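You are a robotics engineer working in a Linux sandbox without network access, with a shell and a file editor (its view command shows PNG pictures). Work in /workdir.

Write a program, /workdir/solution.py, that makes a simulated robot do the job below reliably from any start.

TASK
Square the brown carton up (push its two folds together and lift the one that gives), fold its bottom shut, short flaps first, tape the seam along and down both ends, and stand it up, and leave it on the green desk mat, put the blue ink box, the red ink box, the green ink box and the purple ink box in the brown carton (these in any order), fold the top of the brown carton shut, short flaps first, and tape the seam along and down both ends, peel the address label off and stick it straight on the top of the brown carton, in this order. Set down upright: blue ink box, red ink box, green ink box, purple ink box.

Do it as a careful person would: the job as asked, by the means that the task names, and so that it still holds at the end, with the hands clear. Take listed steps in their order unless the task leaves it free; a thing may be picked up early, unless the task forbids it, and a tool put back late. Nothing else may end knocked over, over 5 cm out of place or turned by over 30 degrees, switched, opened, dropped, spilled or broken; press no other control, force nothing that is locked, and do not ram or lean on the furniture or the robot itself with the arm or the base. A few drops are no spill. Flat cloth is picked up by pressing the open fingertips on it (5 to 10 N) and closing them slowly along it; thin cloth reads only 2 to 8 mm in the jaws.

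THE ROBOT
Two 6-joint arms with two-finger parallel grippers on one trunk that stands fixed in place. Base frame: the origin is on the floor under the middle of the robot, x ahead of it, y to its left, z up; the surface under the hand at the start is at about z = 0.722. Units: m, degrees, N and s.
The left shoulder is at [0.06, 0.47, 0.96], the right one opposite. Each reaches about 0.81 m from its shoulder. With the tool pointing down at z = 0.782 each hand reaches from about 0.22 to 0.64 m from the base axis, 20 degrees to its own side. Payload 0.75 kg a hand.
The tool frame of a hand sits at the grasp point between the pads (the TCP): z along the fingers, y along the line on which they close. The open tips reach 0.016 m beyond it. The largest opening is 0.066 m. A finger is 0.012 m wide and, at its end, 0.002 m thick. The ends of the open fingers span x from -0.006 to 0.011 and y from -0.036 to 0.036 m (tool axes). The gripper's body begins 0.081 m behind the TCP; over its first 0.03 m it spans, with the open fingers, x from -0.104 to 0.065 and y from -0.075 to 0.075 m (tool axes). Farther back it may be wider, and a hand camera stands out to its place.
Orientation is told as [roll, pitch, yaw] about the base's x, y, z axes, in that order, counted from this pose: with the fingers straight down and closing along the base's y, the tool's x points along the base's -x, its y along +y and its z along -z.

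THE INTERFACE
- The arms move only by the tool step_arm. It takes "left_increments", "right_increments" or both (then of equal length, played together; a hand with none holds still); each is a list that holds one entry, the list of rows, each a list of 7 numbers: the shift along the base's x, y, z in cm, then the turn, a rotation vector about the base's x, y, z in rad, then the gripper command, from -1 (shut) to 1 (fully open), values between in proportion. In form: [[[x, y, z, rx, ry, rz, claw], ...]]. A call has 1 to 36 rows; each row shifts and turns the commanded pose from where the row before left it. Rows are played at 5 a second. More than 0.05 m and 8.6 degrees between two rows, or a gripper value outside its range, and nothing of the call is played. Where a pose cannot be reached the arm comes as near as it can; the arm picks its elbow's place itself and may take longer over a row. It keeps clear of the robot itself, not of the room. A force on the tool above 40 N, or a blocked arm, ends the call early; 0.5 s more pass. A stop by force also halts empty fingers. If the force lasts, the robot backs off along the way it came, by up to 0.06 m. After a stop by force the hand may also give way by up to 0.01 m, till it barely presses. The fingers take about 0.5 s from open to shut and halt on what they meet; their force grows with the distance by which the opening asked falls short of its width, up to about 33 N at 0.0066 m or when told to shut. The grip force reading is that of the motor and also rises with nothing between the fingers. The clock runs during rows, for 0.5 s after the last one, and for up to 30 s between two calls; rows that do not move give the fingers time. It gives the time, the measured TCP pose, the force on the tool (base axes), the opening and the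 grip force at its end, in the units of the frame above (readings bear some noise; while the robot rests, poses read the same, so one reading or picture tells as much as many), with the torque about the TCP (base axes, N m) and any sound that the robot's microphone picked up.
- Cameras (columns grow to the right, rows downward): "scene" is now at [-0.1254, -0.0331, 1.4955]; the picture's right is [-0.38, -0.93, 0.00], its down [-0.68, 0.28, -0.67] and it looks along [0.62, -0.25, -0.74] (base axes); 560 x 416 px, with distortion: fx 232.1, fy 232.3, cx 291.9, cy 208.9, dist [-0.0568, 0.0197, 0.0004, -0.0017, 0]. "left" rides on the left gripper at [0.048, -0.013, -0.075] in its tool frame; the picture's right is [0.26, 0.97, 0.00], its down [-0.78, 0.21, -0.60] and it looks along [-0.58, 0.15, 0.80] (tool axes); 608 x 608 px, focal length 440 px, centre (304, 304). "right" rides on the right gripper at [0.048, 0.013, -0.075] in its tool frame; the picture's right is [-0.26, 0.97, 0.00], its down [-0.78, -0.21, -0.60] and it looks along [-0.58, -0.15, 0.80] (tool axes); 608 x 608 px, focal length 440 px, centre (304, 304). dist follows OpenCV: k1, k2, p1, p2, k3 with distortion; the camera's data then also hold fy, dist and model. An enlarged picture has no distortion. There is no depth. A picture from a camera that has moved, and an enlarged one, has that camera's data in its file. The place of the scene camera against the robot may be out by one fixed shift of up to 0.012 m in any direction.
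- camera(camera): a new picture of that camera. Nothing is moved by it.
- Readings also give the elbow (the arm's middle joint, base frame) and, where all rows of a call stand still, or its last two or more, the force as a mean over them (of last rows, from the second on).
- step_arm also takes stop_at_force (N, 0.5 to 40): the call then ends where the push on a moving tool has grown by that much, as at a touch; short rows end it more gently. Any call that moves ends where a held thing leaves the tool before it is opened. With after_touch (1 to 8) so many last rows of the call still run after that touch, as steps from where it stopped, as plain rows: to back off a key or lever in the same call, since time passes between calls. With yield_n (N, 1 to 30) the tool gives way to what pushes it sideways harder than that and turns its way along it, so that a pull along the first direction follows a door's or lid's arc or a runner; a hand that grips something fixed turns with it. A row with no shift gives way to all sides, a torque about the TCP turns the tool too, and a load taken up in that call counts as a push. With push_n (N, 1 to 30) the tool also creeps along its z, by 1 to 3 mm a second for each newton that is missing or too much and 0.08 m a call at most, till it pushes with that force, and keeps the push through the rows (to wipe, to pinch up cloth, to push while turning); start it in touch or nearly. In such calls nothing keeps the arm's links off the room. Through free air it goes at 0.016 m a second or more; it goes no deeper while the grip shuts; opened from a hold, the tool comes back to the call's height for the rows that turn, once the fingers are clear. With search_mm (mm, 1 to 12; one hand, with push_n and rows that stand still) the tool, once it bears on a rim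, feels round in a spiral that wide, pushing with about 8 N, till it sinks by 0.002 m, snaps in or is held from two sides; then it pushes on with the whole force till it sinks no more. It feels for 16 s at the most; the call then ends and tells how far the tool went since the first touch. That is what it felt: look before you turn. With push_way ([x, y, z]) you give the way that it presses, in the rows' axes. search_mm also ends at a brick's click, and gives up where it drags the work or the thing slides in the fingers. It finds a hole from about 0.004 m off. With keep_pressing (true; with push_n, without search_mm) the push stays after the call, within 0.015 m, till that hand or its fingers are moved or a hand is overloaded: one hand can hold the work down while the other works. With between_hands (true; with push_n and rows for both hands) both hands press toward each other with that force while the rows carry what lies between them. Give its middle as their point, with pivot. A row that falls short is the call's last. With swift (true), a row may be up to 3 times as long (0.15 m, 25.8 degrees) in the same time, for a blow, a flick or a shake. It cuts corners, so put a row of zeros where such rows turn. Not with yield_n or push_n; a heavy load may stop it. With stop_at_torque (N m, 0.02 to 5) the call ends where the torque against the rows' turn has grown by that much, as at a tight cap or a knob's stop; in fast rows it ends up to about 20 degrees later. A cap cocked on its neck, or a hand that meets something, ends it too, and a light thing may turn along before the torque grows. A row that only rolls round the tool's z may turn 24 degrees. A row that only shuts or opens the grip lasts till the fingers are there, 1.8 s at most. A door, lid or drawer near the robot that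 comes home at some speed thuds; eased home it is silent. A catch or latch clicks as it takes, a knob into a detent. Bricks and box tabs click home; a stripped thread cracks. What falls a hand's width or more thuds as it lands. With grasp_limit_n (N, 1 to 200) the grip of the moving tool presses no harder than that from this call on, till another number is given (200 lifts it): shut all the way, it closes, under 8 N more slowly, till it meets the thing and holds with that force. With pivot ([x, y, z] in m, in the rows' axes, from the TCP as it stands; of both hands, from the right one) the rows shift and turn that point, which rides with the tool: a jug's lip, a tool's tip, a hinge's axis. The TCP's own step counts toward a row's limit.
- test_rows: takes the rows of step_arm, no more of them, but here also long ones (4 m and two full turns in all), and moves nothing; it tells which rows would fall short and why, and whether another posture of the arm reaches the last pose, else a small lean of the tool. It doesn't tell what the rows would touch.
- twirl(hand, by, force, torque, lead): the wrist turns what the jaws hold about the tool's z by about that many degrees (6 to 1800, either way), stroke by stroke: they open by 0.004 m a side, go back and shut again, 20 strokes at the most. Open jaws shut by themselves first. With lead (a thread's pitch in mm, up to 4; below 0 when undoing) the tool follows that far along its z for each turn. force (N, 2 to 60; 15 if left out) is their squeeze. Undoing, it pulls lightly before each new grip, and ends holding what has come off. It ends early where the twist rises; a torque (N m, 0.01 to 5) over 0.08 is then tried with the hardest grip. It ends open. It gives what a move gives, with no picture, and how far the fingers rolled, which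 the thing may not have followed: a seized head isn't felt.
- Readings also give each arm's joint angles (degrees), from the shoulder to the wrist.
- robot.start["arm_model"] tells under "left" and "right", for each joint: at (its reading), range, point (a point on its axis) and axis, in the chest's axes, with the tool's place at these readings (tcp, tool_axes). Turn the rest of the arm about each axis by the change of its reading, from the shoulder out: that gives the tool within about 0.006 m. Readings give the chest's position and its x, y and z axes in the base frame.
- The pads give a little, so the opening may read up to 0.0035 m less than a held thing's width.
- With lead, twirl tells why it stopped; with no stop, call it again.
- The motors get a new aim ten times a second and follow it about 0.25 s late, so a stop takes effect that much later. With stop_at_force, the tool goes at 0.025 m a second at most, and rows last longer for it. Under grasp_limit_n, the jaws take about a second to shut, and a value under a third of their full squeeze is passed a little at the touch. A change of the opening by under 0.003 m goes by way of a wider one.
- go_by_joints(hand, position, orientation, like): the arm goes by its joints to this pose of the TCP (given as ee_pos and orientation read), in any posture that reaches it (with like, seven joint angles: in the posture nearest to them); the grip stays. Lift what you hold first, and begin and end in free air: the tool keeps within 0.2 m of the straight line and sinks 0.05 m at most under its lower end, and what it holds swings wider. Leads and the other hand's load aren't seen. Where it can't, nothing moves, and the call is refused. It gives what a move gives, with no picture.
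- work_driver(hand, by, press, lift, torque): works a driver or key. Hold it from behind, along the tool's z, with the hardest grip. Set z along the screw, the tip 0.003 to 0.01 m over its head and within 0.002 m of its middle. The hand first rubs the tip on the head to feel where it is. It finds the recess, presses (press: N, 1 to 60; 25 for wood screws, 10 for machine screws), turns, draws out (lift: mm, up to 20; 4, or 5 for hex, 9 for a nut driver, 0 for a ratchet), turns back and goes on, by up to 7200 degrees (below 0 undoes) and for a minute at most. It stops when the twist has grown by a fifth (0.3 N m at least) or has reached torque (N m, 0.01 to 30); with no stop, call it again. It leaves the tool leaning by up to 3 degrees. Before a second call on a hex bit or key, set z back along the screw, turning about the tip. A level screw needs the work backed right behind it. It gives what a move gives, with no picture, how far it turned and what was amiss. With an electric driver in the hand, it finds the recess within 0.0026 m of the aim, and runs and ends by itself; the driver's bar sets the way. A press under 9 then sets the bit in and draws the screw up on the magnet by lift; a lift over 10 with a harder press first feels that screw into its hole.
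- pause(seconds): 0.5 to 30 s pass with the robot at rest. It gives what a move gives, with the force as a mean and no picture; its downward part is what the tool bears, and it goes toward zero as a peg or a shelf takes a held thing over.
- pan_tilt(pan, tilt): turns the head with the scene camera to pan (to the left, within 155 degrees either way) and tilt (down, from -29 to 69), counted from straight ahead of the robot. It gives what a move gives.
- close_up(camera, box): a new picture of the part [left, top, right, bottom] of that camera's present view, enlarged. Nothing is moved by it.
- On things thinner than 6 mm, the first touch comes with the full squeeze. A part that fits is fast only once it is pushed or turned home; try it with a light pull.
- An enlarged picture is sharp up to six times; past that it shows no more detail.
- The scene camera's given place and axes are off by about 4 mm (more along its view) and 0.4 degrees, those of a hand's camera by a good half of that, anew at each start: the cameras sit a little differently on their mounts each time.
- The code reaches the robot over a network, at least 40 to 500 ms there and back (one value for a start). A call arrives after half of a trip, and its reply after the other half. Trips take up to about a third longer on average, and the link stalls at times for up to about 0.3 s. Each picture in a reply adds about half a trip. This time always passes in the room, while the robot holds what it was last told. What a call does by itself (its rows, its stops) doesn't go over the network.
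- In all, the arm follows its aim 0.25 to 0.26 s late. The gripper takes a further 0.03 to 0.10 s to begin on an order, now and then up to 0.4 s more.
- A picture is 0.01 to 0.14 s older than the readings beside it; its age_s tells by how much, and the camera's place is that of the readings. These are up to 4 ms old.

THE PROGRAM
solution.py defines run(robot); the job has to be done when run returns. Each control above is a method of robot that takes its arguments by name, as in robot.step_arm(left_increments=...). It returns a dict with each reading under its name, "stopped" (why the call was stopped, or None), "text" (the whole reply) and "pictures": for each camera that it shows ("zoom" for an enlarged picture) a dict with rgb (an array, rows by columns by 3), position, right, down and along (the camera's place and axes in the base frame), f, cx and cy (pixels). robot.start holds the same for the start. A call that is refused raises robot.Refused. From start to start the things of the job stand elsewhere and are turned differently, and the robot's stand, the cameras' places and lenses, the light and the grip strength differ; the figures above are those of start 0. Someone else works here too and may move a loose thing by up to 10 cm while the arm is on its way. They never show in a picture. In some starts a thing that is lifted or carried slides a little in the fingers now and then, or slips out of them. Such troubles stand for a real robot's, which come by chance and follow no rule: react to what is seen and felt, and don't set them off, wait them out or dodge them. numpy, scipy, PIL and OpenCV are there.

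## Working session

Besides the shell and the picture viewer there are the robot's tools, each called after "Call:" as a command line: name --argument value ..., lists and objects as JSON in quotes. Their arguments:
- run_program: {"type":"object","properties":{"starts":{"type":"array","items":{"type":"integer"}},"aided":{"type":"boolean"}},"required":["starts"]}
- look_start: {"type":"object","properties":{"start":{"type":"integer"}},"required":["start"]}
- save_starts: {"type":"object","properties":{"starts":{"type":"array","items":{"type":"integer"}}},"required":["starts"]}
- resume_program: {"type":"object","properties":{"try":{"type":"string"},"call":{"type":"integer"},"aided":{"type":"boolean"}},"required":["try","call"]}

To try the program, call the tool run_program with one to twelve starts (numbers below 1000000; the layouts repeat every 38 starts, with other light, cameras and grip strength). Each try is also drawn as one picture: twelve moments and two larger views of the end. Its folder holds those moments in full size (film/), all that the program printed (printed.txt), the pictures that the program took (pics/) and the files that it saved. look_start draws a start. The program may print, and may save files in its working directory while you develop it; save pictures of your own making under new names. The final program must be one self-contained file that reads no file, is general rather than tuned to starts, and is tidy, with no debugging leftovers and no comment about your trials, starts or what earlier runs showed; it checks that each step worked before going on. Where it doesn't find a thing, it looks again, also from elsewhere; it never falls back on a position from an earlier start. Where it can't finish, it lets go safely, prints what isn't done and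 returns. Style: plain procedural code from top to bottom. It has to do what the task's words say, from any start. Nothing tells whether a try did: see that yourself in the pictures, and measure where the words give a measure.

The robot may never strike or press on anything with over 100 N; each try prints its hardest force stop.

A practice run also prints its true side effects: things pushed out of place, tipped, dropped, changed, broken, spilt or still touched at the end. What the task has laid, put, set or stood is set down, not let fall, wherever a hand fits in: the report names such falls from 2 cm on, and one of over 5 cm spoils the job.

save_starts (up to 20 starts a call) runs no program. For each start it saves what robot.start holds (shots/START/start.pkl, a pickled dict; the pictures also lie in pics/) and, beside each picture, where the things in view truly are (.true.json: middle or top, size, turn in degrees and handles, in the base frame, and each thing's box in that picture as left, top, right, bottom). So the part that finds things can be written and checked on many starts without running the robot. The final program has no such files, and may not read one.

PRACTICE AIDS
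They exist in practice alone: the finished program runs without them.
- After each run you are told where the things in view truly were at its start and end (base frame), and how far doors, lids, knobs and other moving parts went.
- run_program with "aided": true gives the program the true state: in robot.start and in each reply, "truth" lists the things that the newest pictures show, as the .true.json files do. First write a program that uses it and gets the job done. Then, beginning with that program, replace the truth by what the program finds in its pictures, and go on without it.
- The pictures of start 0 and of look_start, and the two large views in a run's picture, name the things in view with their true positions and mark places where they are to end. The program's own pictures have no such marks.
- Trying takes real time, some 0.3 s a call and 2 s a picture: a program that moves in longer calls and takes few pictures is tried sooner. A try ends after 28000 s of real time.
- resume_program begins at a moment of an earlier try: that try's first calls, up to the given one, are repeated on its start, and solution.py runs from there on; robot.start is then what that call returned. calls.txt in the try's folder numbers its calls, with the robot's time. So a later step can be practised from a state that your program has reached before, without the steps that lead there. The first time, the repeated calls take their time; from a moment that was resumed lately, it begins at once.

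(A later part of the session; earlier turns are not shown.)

```bash
cd /workdir && wc -l src/*.py dev/*.py tools/* && cat solution.py
```

```text
   237 src/10_kin.py
   273 src/20_move.py
    97 src/25_plan.py
   265 src/30_see.py
   326 src/40_things.py
    81 src/45_find.py
   152 src/50_inks.py
   191 src/60_carton.py
    60 src/65_flaps.py
   178 src/70_tape.py
   222 dev/harness.py
    49 dev/kin.py
   107 dev/lib0.py
    20 dev/off.py
     3 tools/build.py
    10 tools/crop.py
    27 tools/dry.py
     8 tools/ed.py
     8 tools/jq.py
    33 tools/k1.py
    33 tools/k2.py
    21 tools/k3.py
    11 tools/k4.py
    18 tools/k5.py
     1 tools/last.sh
     4 tools/lg.sh
    15 tools/mont.py
    20 tools/plot.py
    46 tools/pnp.py
    18 tools/summ.py
     6 tools/truth.py
     1 tools/v.sh
  2541 total
import sys; sys.path.insert(0,'/workdir/dev')
from harness import *
def run(robot):
    P=begin(robot,'057_start8','long'); D.tags={'tape','gun'}
    steps(('hold',hold_flaps_shut),('gun',take_gun),('strip',lay_tape),('back',put_gun_back))
```

```bash
cd /workdir && cat src/70_tape.py dev/harness.py
```

```text
# ---------------------------------------------------------------- taping

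# The fingertips' place and the tool's axes in the gun's axes: the lifted gun swings until its handle rests on the hand.
GUN_GRIP, GUN_HOLD = np.array([-0.046, -0.0175, -0.015]), leaning(0, 60, 180)
ROLLER_RADIUS = 0.012


def path_to_gun(hand, lean, swing):
    R, p = W.gun.R @ leaning(swing, lean, 180), W.gun.p + W.gun.R @ (GUN_GRIP - 0.004 * Z)
    return [pose(p + 0.085 * Z, R, 0.055), pose(p + 0.045 * Z, R), pose(p)]


def holds_gun():
    return 0.015 < jaw_gap("right") < 0.032


def seat_gun():
    """Lift the gun in a light grip, so that it swings until its handle rests on the hand; then grip it hard."""
    shift("right", 0.17 * Z, speed=0.05)
    debug("gun")
    q = W.arm["right"].q
    for upper, fore in ((q[1] - 8, 0), (q[1] - 8, 0)):
        options = [np.r_[q[0], -5, 105, wrist] for wrist in ((0, 30, 170), (0, 30, -170), (170, -30, 0), (-170, -30, 0))]
        travel("right", min(options, key=lambda option: np.abs(option - q).sum()), speed=0.1)
        wait(2)
        debug("gun")
    set_jaws("right", 0.0, grasp_limit_n=200)
    debug("gun")


def take_gun():
    choices = [(lean, swing) for swing in (0, 5, -5, 10, -10) for lean in (22, 12, 32, 0)]
    for _ in range(3):
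        above, near, down = get_ready("take the tape gun", path_to_gun, {"right": choices},
                                      lambda: see_gun(W.gun.p), ["desk"], ["gun"], False)["right"]
        move("right", near)
        settle("right")
        if move("right", down, speed=0.05, rest=1):
            set_jaws("right", 0.0, rest=5, grasp_limit_n=14)
            if holds_gun():
                balls = np.array([(*(ROLL + 0.027 * heading(yaw)), 0.033) for yaw in range(0, 360, 60)]
                                 + [(0.115, -0.033, 0, 0.036), (-0.09, -0.017, 0, 0.02), (-0.14, -0.017, 0, 0.02)])
                balls[:, :3] = (balls[:, :3] - GUN_GRIP) @ GUN_HOLD
                W.arm["right"].load = Record(mass=0.4, centre=(0.03 * X - GUN_GRIP) @ GUN_HOLD, balls=balls,
                                             contact=(ROLLER - GUN_GRIP) @ GUN_HOLD)
                del W.blocks["gun"]
                return seat_gun()
            set_jaws("right", above.gap)
        move("right", above)
    raise Stuck("the tape gun cannot be gripped")


def put_gun_back():
    """Stand the gun on its nose and lower the handle, which turns in the fingers."""
    def path_of(hand, lean, swing):
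        down = path_to_gun(hand, lean, swing)
        ahead, slopes = W.gun.R @ heading(swing), np.linspace(60 - lean, 3, 6)
        arc = [down[2].p + 0.19 * ((1 - cos(slope)) * ahead + sin(slope) * Z) for slope in slopes]
        return [pose(p, down[0].R, 0.0) for p in (arc[0] + 0.06 * Z, *arc, down[2].p + 0.002 * Z)]

    choices = [(lean, swing) for swing in (0, 7, -7, 14, -14) for lean in (32, 22, 12, 0)]
    ways = choose(path_of, {"right": choices}, ["desk"], move_inks=False)
    if not (ways and go_to_start(ways)):
        raise Stuck("the tape gun cannot be put back")
    move("right", *path_of("right", *ways["right"].choice), speed=0.04, rest=1)
    debug("gun")
    W.arm["right"].load = None
    move("right", pose(gap=0.022), pose(gap=0.03), pose(gap=0.055), rest=2)
    shift("right", 0.085 * Z)
    know_gun(W.gun)
    see_gun(W.gun.p)


def on_seam(along, height):
    """The place that far along the seam from the carton's right end, and that high over its shut flaps."""
    return W.carton.p + (OUTSIDE[0] / 2 - along) * seam_of(W.carton) + (OUTSIDE[2] / 2 + height) * Z


def roller_at(along, height, tilt):
    """The hand's pose with the middle of the gun's roller there, and the handle tilted forward."""
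    forward = -seam_of(W.carton)
    gun = turn(np.cross(Z, forward), tilt) @ np.column_stack([-Z, -forward, np.cross(Z, forward)])
    return pose(on_seam(along, height) + gun @ (GUN_GRIP - ROLLER), gun @ GUN_HOLD, 0.0)


def bear_on(hand, aim, push):
    """Press on what is at the aim with that force; gives how far from the aim it is met."""
    arm, depth = W.arm[hand], 0.0
    arm.push, contact = push, arm.load.contact if arm.load else np.zeros(3)
    for _ in range(3):
        move(hand, pose(aim.p + depth * unit(push), aim.R), speed=0.03, rest=2)
        p, R = where(hand)
        error = (p + R @ contact - arm.p - arm.R @ contact) @ unit(push)
        depth = min(depth + error, 0.02)
        if abs(error) < 0.001:
            break
    return depth * unit(push)


def roll_tape(path, push):
    """Press the roller on and roll it along the path."""
    off = bear_on("right", path[0], push)
    for aim in path:
        move("right", pose(aim.p + off, aim.R), speed=0.03, spin_speed=15, rest=1)
        debug("tape")


def hold_flaps_shut():
    """Press both long flaps flat with the left hand's open fingers, one on either side of the seam."""
    def path_of(hand, lean, roll):
        R = leaning(yaw_of(seam_of(W.carton)), lean, roll)
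        return [pose(on_seam(0.15, height), R, OPEN) for height in (0.08, 0.055, 0.005)]

    choices = [(lean, roll) for roll in (0, 180) for lean in (50, 44, 57)]
    _, near, down = get_ready("hold the flaps", path_of, {"left": choices}, lambda: see_carton(LONG), ignore=CARTON)["left"]
    move("left", near)
    settle("left")
    bear_on("left", down, -22 * Z)
    W.carton.flaps[upper_end(W.carton)] = 90
    know_carton(W.carton)
    debug("tape")


def hold_carton_down():
    """Press on the middle of the carton's top from its far side with the left hand."""
    def path_of(hand, along, swing, lean):
        R, p = leaning(yaw_of(seam_of(W.carton)) - swing, lean), on_seam(along, 0.005)
        p = p + 0.015 * np.cross(Z, seam_of(W.carton))
        return [pose(p + 0.04 * Z - 0.1 * R[:, 2], R, 0.0), pose(p + 0.02 * Z), pose(p)]

    choices = [(along, swing, lean) for along in (0.11, 0.09, 0.07) for swing in (70, 60, 80, 50) for lean in (58, 52, 65)]
    _, near, down = get_ready("hold the carton", path_of, {"left": choices}, lambda: None, CARTON, move_inks=False)["left"]
    move("left", near)
    bear_on("left", down, -20 * Z)


def let_go_of_carton():
    relax("left")
    shift("left", 0.03 * Z - 0.05 * W.arm["left"].R[:, 2])


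def lay_tape():
    """Roll the tape up the carton's right end, along the seam and down the left end."""
    def path_of(hand, first, last):
        r, end = ROLLER_RADIUS, OUTSIDE[0] + ROLLER_RADIUS
        return [roller_at(*place) for place in (
            (-0.03, 0.02, first + 15), (-0.03, -0.065, first),
            (-r, -0.065, first), (-r, -0.004, first),
            (-0.015, 0.022, first + 10), (0.006, 0.022, first + 10),
            (0.006, r, first + 10), (0.05, r, 0), (0.095, r, -5),
            (0.15, r, 20), (0.2, r, last),
            (end + 0.008, 0.02, last), (end + 0.008, -0.008, last),
            (end, -0.008, last), (end, -0.06, last),
            (end + 0.03, -0.05, last), (end + 0.03, 0.06, last))]

    choices = [(first, last) for last in (55, 50, 62) for first in (-5, 1, 6)]
    path = get_ready("tape the seam", path_of, {"right": choices}, lambda: None, CARTON, ["arm"], False)["right"]
    along = seam_of(W.carton)
    move("right", path[1], speed=0.06)
    settle("right")
    debug("tape")
    roll_tape(path[2:4], -7 * along)
    relax("right")
    move("right", *path[4:6], speed=0.04)
    roll_tape(path[6:9], -8 * Z)
    let_go_of_carton()
    park("left")
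    roll_tape(path[8:11], -8 * Z)
    hold_carton_down()
    relax("right")
    shift("right", 0.008 * Z)
    move("right", *path[11:13], speed=0.04)
    roll_tape(path[13:15], 7 * along)
    relax("right")
    move("right", *path[15:], speed=0.05)
    debug("tape")
    let_go_of_carton()
    park("left")
import sys,pickle,glob,time,os
os.environ.setdefault('OPENBLAS_NUM_THREADS','1')
for _f in sorted(glob.glob('/workdir/src/*.py')): exec(compile(open(_f).read(),_f,'exec'))
if 'run' in globals(): run_all=run
from PIL import Image
np.set_printoptions(legacy='1.25',precision=3,suppress=True,linewidth=200)
D=Record(n=0,k=0,truth={},log=sys.stdout,hist=[])
def L(*a,**k): print(*a,file=D.log,flush=True,**k)
def I(v): return ' '.join(str(int(round(x))) for x in np.ravel(v))
def mm(v): return I(np.array(v)*1000)
class Proxy:
    def __init__(s,r): s._r=r; s.start=r.start; s.Refused=r.Refused
    def __getattr__(s,name):
        def f(**kw):
            D.n+=1; r=getattr(s._r,name)(**kw)
            if 'truth' in r: D.now={t['name']:t for t in r['truth']}; D.truth={**D.truth,**D.now}
            if 'left_ee_pos' in r:
                ex=[l for l in r['text'].split('\n') if not l.startswith(('clock','left_','right_','chest','head','left joints','right joints','stops so'))]
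                if ex: L('  !!',D.n,name,' / '.join(ex)[:220])
            return r
        return f
def state():
    s={k:v for k,v in vars(W).items() if k!='robot'}; s['head']=slim(W.head)
    if 'backdrop' in s: s['backdrop']=Record(view=slim(W.backdrop.view),brown=W.backdrop.brown)
    return s
def mark(name):
    wait(0.5)
    pickle.dump((D.n,state()),open(f'mark_{name}.pkl','wb')); L('== mark',name,'call',D.n,'t',W.reading['clock'])
def load(run,name):
    if isinstance(name,int):
        ms=glob.glob(f'/workdir/runs/{run}*/mark_*.pkl')
        if ms: vars(W).update(pickle.load(open(ms[0],'rb'))[1])
        D.n,st=name,pickle.load(open(glob.glob(f'/workdir/runs/{run}*/s*_{name}_*.pkl')[0],'rb'))[2]
    else: D.n,st=pickle.load(open(glob.glob(f'/workdir/runs/{run}*/mark_{name}.pkl')[0],'rb'))
    vars(W).update(st)
    D.run,D.n0=run,D.n; W.heard=[]
    for a in W.arm.values():
        vars(a).setdefault('push',np.zeros(3))
        if a.load: vars(a.load).setdefault('contact',np.array([-.167,-.0315,.088]))
def begin(robot,run=None,name=None):
    D.log=open('log.txt','w'); P=Proxy(robot)
    if run: load(run,name)
    for f in sorted(glob.glob(f'/workdir/runs/{run}*/s*.pkl')):
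        if int(f.split('/')[-1].split('_')[1])<=D.n: D.truth.update(pickle.load(open(f,'rb'))[1])
    D.now={t['name']:t for t in robot.start.get('truth',[])}; D.truth.update(D.now)
    W.robot=P; return P
def slim(v): return Record(**{k:x for k,x in vars(v).items() if k in('rgb','p','R','f','centre','dist')})
def keep(view,tag=''):
    D.k+=1; nm=f"s{D.k:02d}_{D.n}_{tag}"; Image.fromarray(view.rgb).save(nm+'.png')
    pickle.dump((slim(view),D.truth,state(),D.now),open(nm+'.pkl','wb')); return view
def zoom(c,r=0.2,tag=''): return keep(_look(np.array(c),r),tag)
def cam(h): return keep(hand_look(h),h)
def st(*hands,tag=''):
    for h in hands or HANDS:
        p,R=where(h); a=W.arm[h]
        L(D.n,tag,h[0],'p',mm(p),'e',mm(p-a.p),'|',I(np.degrees(to_rotvec(R@a.R.T))),'F',I(force(h)),'g',round(jaw_gap(h)*1000,1),*(('P',I(a.push)) if a.push.any() else ()))
def tw(p):
    "truth point -> my frame"
    m=np.array([round((W.mat[0]-.02)/.05)*.05+.02,round((W.mat[1]-.01)/.05)*.05+.01,MAT_Z])
    return W.mat+turn(Z,W.mat_yaw)@(np.array(p)-m)
def tcarton():
    T=D.now; c=T.get('brown carton')
    L('   C',c and (mm(tw(c['centre'])),int(c['yaw']),c['tilt']),' '.join(''.join(w[0] for w in k.split()[2:])+str(round(t['now'],1 if 'wall' in k else None)) for k,t in sorted(T.items()) if 'now' in t and abs(t['now'])>0.5))
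def wall(): 
    T=D.now
    for k in ('left','right'):
        if f'brown carton {k} wall' in T: return T[f'brown carton {k} wall']['now']
    return 180-T['brown carton back wall']['now'] if 'brown carton back wall' in T else -1
def touch_z(h,top,bottom,step=0.001):
    "lower in small steps; return model z of contact"
    p=W.arm[h].p.copy(); p[2]=top; move(h,pose(p),speed=0.05,rest=1); f0=force(h)[2]
    while p[2]>bottom:
        p=p-step*Z; move(h,pose(p),rest=1)
        if force(h)[2]>f0+4: break
    st(h,tag='touch'); return where(h)[0][2]
def tipof(R,way): # offset of the centre when the finger on the other side is at 0
    y=R[:,1]*np.sign(R[:,1]@way); return 0.033*y
def flat():
    c=D.truth['brown carton']; a=c['yaw']; u=heading(a)
    O=tw(c['centre']); O[2]=0.722
    return a,u,heading(a+90),O-0.1*u,O+0.1*u,O+0.24*u
ROLLER_=np.array([0.139,-0.0505,0])
def tgun():
    g=D.now.get('red tape gun')
    if not g: return L('no gun')
    p,R=where('right'); c=(tw(g['centre'])-p)@R; hd=(tw(g['handles'][0])-p)@R
    d=c-hd; beta=np.degrees(np.arctan2(d[2],-d[0])); tw_=np.degrees(np.arcsin(d[1]/np.linalg.norm(d)))-10.8
    L('   G centre',mm(c),'beta',round(beta),'twist',round(tw_),[ (k,{a:b for a,b in t.items() if a not in('name','box')}) for k,t in D.truth.items() if 'tape' in k and 'gun' not in k])
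    return c,beta
def gtool(roller,tilt,t):
    c,beta=W.g; Rtg=np.array([(-cos(beta),0,sin(beta)),(0,1,0),(-sin(beta),0,-cos(beta))]).T
    Rg=turn(np.cross(Z,t),tilt)@np.column_stack([-Z,-t,np.cross(Z,t)])
    R=Rg@Rtg.T
    return pose(roller-Rg@ROLLER_-R@c,R)
def tbox(T=None,show=True):
    "true carton pose: columns u, e2 (to front wall), h (bottom->top)"
    T=T or D.now; th=90
    for k,f in (('left',lambda a:a),('right',lambda a:a),('back',lambda a:180-a)):
        if f'brown carton {k} wall' in T: th=f(T[f'brown carton {k} wall']['now'])
    d=cos(th)*X-sin(th)*Y; n=sin(th)*X+cos(th)*Y
    mid={'front':-.07*d+.002*Y,'back':.07*d-.002*Y,'right':.1*X+.002*n,'left':-.1*X-.002*n}
    a,b,fl=[],[],{}
    for k,m in mid.items():
        t=T.get('brown carton' if k=='front' else f'brown carton {k} wall')
        if t: a.append(m); b.append(tw(t['centre']))
        for e,s in (('bottom',-1),('top',1)):
            t=T.get(f'brown carton {k} {e} flap')
            if t: a.append(m+s*(.0555 if k in('front','back') else .0518)*Z); b.append(tw(t['pivot'])); fl[k[0]+e[0]]=t['now']
    if len(a)<3: return None
    a,b=np.array(a),np.array(b); R=Rotation.align_vectors(b-b.mean(0),a-a.mean(0))[0].as_matrix(); c=b.mean(0)-R@a.mean(0)
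    if show: L('   B',mm(c),'yaw',round(yaw_of(R[:,0]),1),'up',np.round(np.degrees(np.arcsin(R[2]))).astype(int),'skew',round(th,1),' '.join(k+str(round(v)) for k,v in sorted(fl.items(),key=lambda kv:kv[0][::-1]) if abs(v)>0.5),*[(k,{a:b for a,b in t.items() if a not in('name','box')}) for k,t in T.items() if 'tape' in k and 'gun' not in k])
    return Record(c=c,R=R,skew=th,flaps=fl)
def clamp_R(way,out,lean):
    "fingers press along way; wrist offset toward out"
    z=sin(lean)*way-cos(lean)*out
    return frame(z,x=-out)
def gun_in_hand():
    g=D.now.get('red tape gun')
    if not g: return None
    p,R=where('right'); c=(tw(g['centre'])-p)@R; d=c-(tw(g['handles'][0])-p)@R
    beta=np.degrees(np.arctan2(d[2],d[0])); tw_=np.degrees(np.arcsin(-d[1]/np.linalg.norm(d)))-10.8
    Rtg=leaning(0,beta,180).T@turn(Z,tw_)
    return p+R@c,R@Rtg,f"grip {mm(-c@Rtg)} b{beta:.0f} tw{tw_:.0f} gap {1000*jaw_gap('right'):.1f}/{W.reading['right_grip_force']:.0f}N"
def troller(E,t):
    "true roller place (along, across, up) from edge E, and tilt"
    g=gun_in_hand()
    if not g: return L('   no gun')
    c,Rg,s=g; r=c+Rg@ROLLER_-E; w=np.cross(Z,t)
    L('   roller',mm([r@t,r@w,r[2]]),'tilt',round(np.degrees(np.arctan2(-Rg[:,0]@t,-Rg[2,0]))),s)
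def true_carton(T=None):
    b=tbox(T,False)
    if b is None: return None
    fl=np.array([[b.flaps.get(k+e,np.nan) for k in 'rflb'] for e in 'bt'])
    slant=.14*heading(-b.skew)
    return Record(p=b.c-b.R@(slant/2+.07*Y),R=b.R,skew=b.skew,flaps=fl)
def carton_error(c,T=None):
    t=true_carton(T)
    if t is None: return 'no truth'
    e=upper_end(c); same=c.R[:,0]@t.R[:,0]>0; tf=t.flaps if same else np.roll(t.flaps,2,1)
    F=lambda a:' '.join('-' if np.isnan(x) else str(round(x)) for x in a)
    return f"err {mm(c.p-t.p)} y{wrap(yaw_of(c.R[:,0])-yaw_of(t.R[:,0]),180):.1f} t{np.degrees(np.arccos(min(1,c.R[:,2]@t.R[:,2]))):.0f} skew {c.skew:.0f}/{t.skew:.0f} flaps {F(c.flaps[e])} / {F(tf[e])} ({F(tf[1-e])})"
def posture_for(hand, *path):
    """The joint angles at the first way point from which the whole path goes best, or None."""
    best, best_score = None, -np.inf
    for q in postures(hand, path[0].p, path[0].R):
        start = {hand: Record(p=path[0].p, R=path[0].R, gap=0.0, q=q)}
        steps = straight_steps({hand: path}, 0.1, 30.0, start)
        if steps is None:
            continue
        angles = np.array([step[0] for step in steps[hand]])
        if np.abs(angles[:, 4]).min() < 10:
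            continue
        wrist_room = min((angles - JOINT_LOW)[:, 3:].min(), (JOINT_HIGH - angles)[:, 3:].min())
        score = 20 * min(wrist_room, 12) - abs(q[3])
        if score > best_score:
            best, best_score = q, score
    return best


def approach(hand, *path, speed=0.18):
    """Travel to the first way point, in a posture from which the others can be reached."""
    q = posture_for(hand, *path)
    if q is None:
        raise Stuck("a place is out of the %s arm's reach" % hand)
    return travel(hand, q, path[0].gap, speed)


def debug(tag,pic=True):
    if tag in D.tags:
        if tag=='gun': keep(_look(W.arm['right'].p,0.22),tag); return L(D.n,'gun',(gun_in_hand() or '  -')[2])
        if pic: keep(_look(W.carton.p+.05*Z*(tag=='tape'),0.22),tag)
        if tag=='tape' and pic and W.arm['right'].load: troller(on_seam(0,0),-seam_of(W.carton))
        b=true_carton(); F=lambda a:' '.join('-' if np.isnan(x) else str(round(x)) for x in a)
        L(D.n,tag,*[f"{h[0]} e {mm(where(h)[0]-W.arm[h].p)} F {I(force(h))} |" for h in HANDS],b and f"{mm(b.p)} y{yaw_of(b.R[:,0]):.0f} up {I(np.degrees(np.arcsin(b.R[2])))} s{b.skew:.1f} {F(b.flaps[upper_end(b)]) if not is_lying(b) else ''}")
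D.tags=set(); _look=look
def _wrap(name,after):
    f=globals()[name]
    def g(*a,**k):
        t0=time.process_time(); r=f(*a,**k); D.dt=time.process_time()-t0; after(r,*a,**k); return r
    globals()[name]=g
def _err(th,name,per=360,off=0):
    t=D.now.get(name); return f"{name} {mm(th.p)} "+('' if not t else f"err {mm(th.p-tw(t['centre']))} y{wrap(yaw_of(th.R[:,0])-t['yaw']-off,per):.0f} tilt{t['tilt']}")
def _fmt(c): return ','.join(mm(x) if isinstance(x,np.ndarray) else '%.3g'%x for x in c)
def _chosen(r,path_of,choices,*a,**k):
    if sys._getframe(2).f_code.co_name not in('can_take_ink',): L(D.n,'choose',path_of.__qualname__.split('.')[0],r and ' '.join(f"{h[0]}({_fmt(w.choice)}) r{w.room:.2f}" for h,w in r.items()),'%.0fs'%D.dt)
    if sys._getframe(2).f_code.co_name=='get_ready' and (r is None or min(w.room for w in r.values())<.3): why(path_of,choices,*a,**k)
def _fitted(r,*a,**k): D.q=r[1]; D.fits=getattr(D,'fits',0)+1
def _seen(r,*a,**k): L(D.n,'carton',mm(W.carton.p[:2]),round(yaw_of(W.carton.R[:,0])),carton_error(W.carton),'q',I([100*D.q.seen,100*D.q.wrong,100*D.q.missed]),'x%d'%D.fits); D.fits=0
def trace():
    _wrap('look',lambda r,*a:keep(r)); _wrap('hand_look',lambda r,h:keep(r,h)); _wrap('choose',_chosen); _wrap('fit_carton',_fitted); _wrap('see_carton',_seen)
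    _wrap('see_ink',lambda r,n,*a,**k:L(D.n,_err(W.inks[n],n+' ink box',90)))
    _wrap('see_gun',lambda r,*a,**k:L(D.n,_err(W.gun,'red tape gun'))); _wrap('see_label',lambda r,*a:L(D.n,_err(W.label,'address label',360,90)))
    _wrap('bear_on',lambda r,*a:L(D.n,'bear',mm(r))); _wrap('feel_ground',lambda r,*a:L(D.n,'ground',{k[0]:round(v*1000,1) for k,v in r.items()}))
def steps(*todo):
    import traceback
    trace()
    for name,f in todo:
        try: f(); mark(name)
        except Exception as e: L('FAIL',repr(e),[f'{t.name}:{t.lineno}' for t in traceback.extract_tb(e.__traceback__) if t.name not in('g','steps','<lambda>')]); keep(_look(W.mat,.4),'fail'); return
def resume(robot,name,runs='*'):
    "find the mark whose readings match the robot's"
    best=[]
    for f in sorted(glob.glob(f'/workdir/runs/{runs}/mark_{name}.pkl')):
        r=pickle.load(open(f,'rb'))[1]['reading']
        if 'clock' in robot.start: best.append((round(abs(r['clock']-robot.start['clock'])/20+sum(np.abs(np.subtract(r[h+'_joint angles'],robot.start[h+'_joint angles'])).sum() for h in HANDS),2),-len(best),f.split('/')[-2]))
    P=begin(robot,min(best)[2],name); L('resumed',min(best)); return P
def why(path_of,choices,touching=(),ignore=(),*a,n=8,**k):
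    "what limits each choice"
    for hand in choices:
        out=[]
        for choice in choices[hand][:n]:
            path=path_of(hand,*choice); best=(-9,'reach')
            for q in postures(hand,path[0].p,path[0].R):
                s=straight_steps({hand:path},.15,50.,{hand:Record(q=q,**vars(path[0]))})
                if not s: best=max(best,(-8,'limit' if all(postures(hand,p.p,p.R if p.R is not None else path[0].R) for p in path) else 'reach')); continue
                s=s[hand]; A=np.array([x for x,_ in s]); j=np.minimum(A-JOINT_LOW,JOINT_HIGH-A).min(0)
                c=[(j.min()/8,'J%d'%(j.argmin()+1)),((A[:,2].min()-22)/12,'elbow'),((np.abs(A[:,4]).min()-8)/10,'wrist')]
                for nm,bl in W.blocks.items():
                    if nm not in ignore and nm not in W.inks: c.append((min(min(gap_to_blocks(arm_balls(hand,x,load=False),bl)/.012,9 if nm in touching else gap_to_blocks(arm_balls(hand,x,g),bl)/.008) for x,g in s),nm))
                best=max(best,min(c))
            out.append(f"({_fmt(choice)}){best[1]}"+('%.1f'%best[0] if best[0]>-8 else ''))
        L('   why',hand[0],*out)
```

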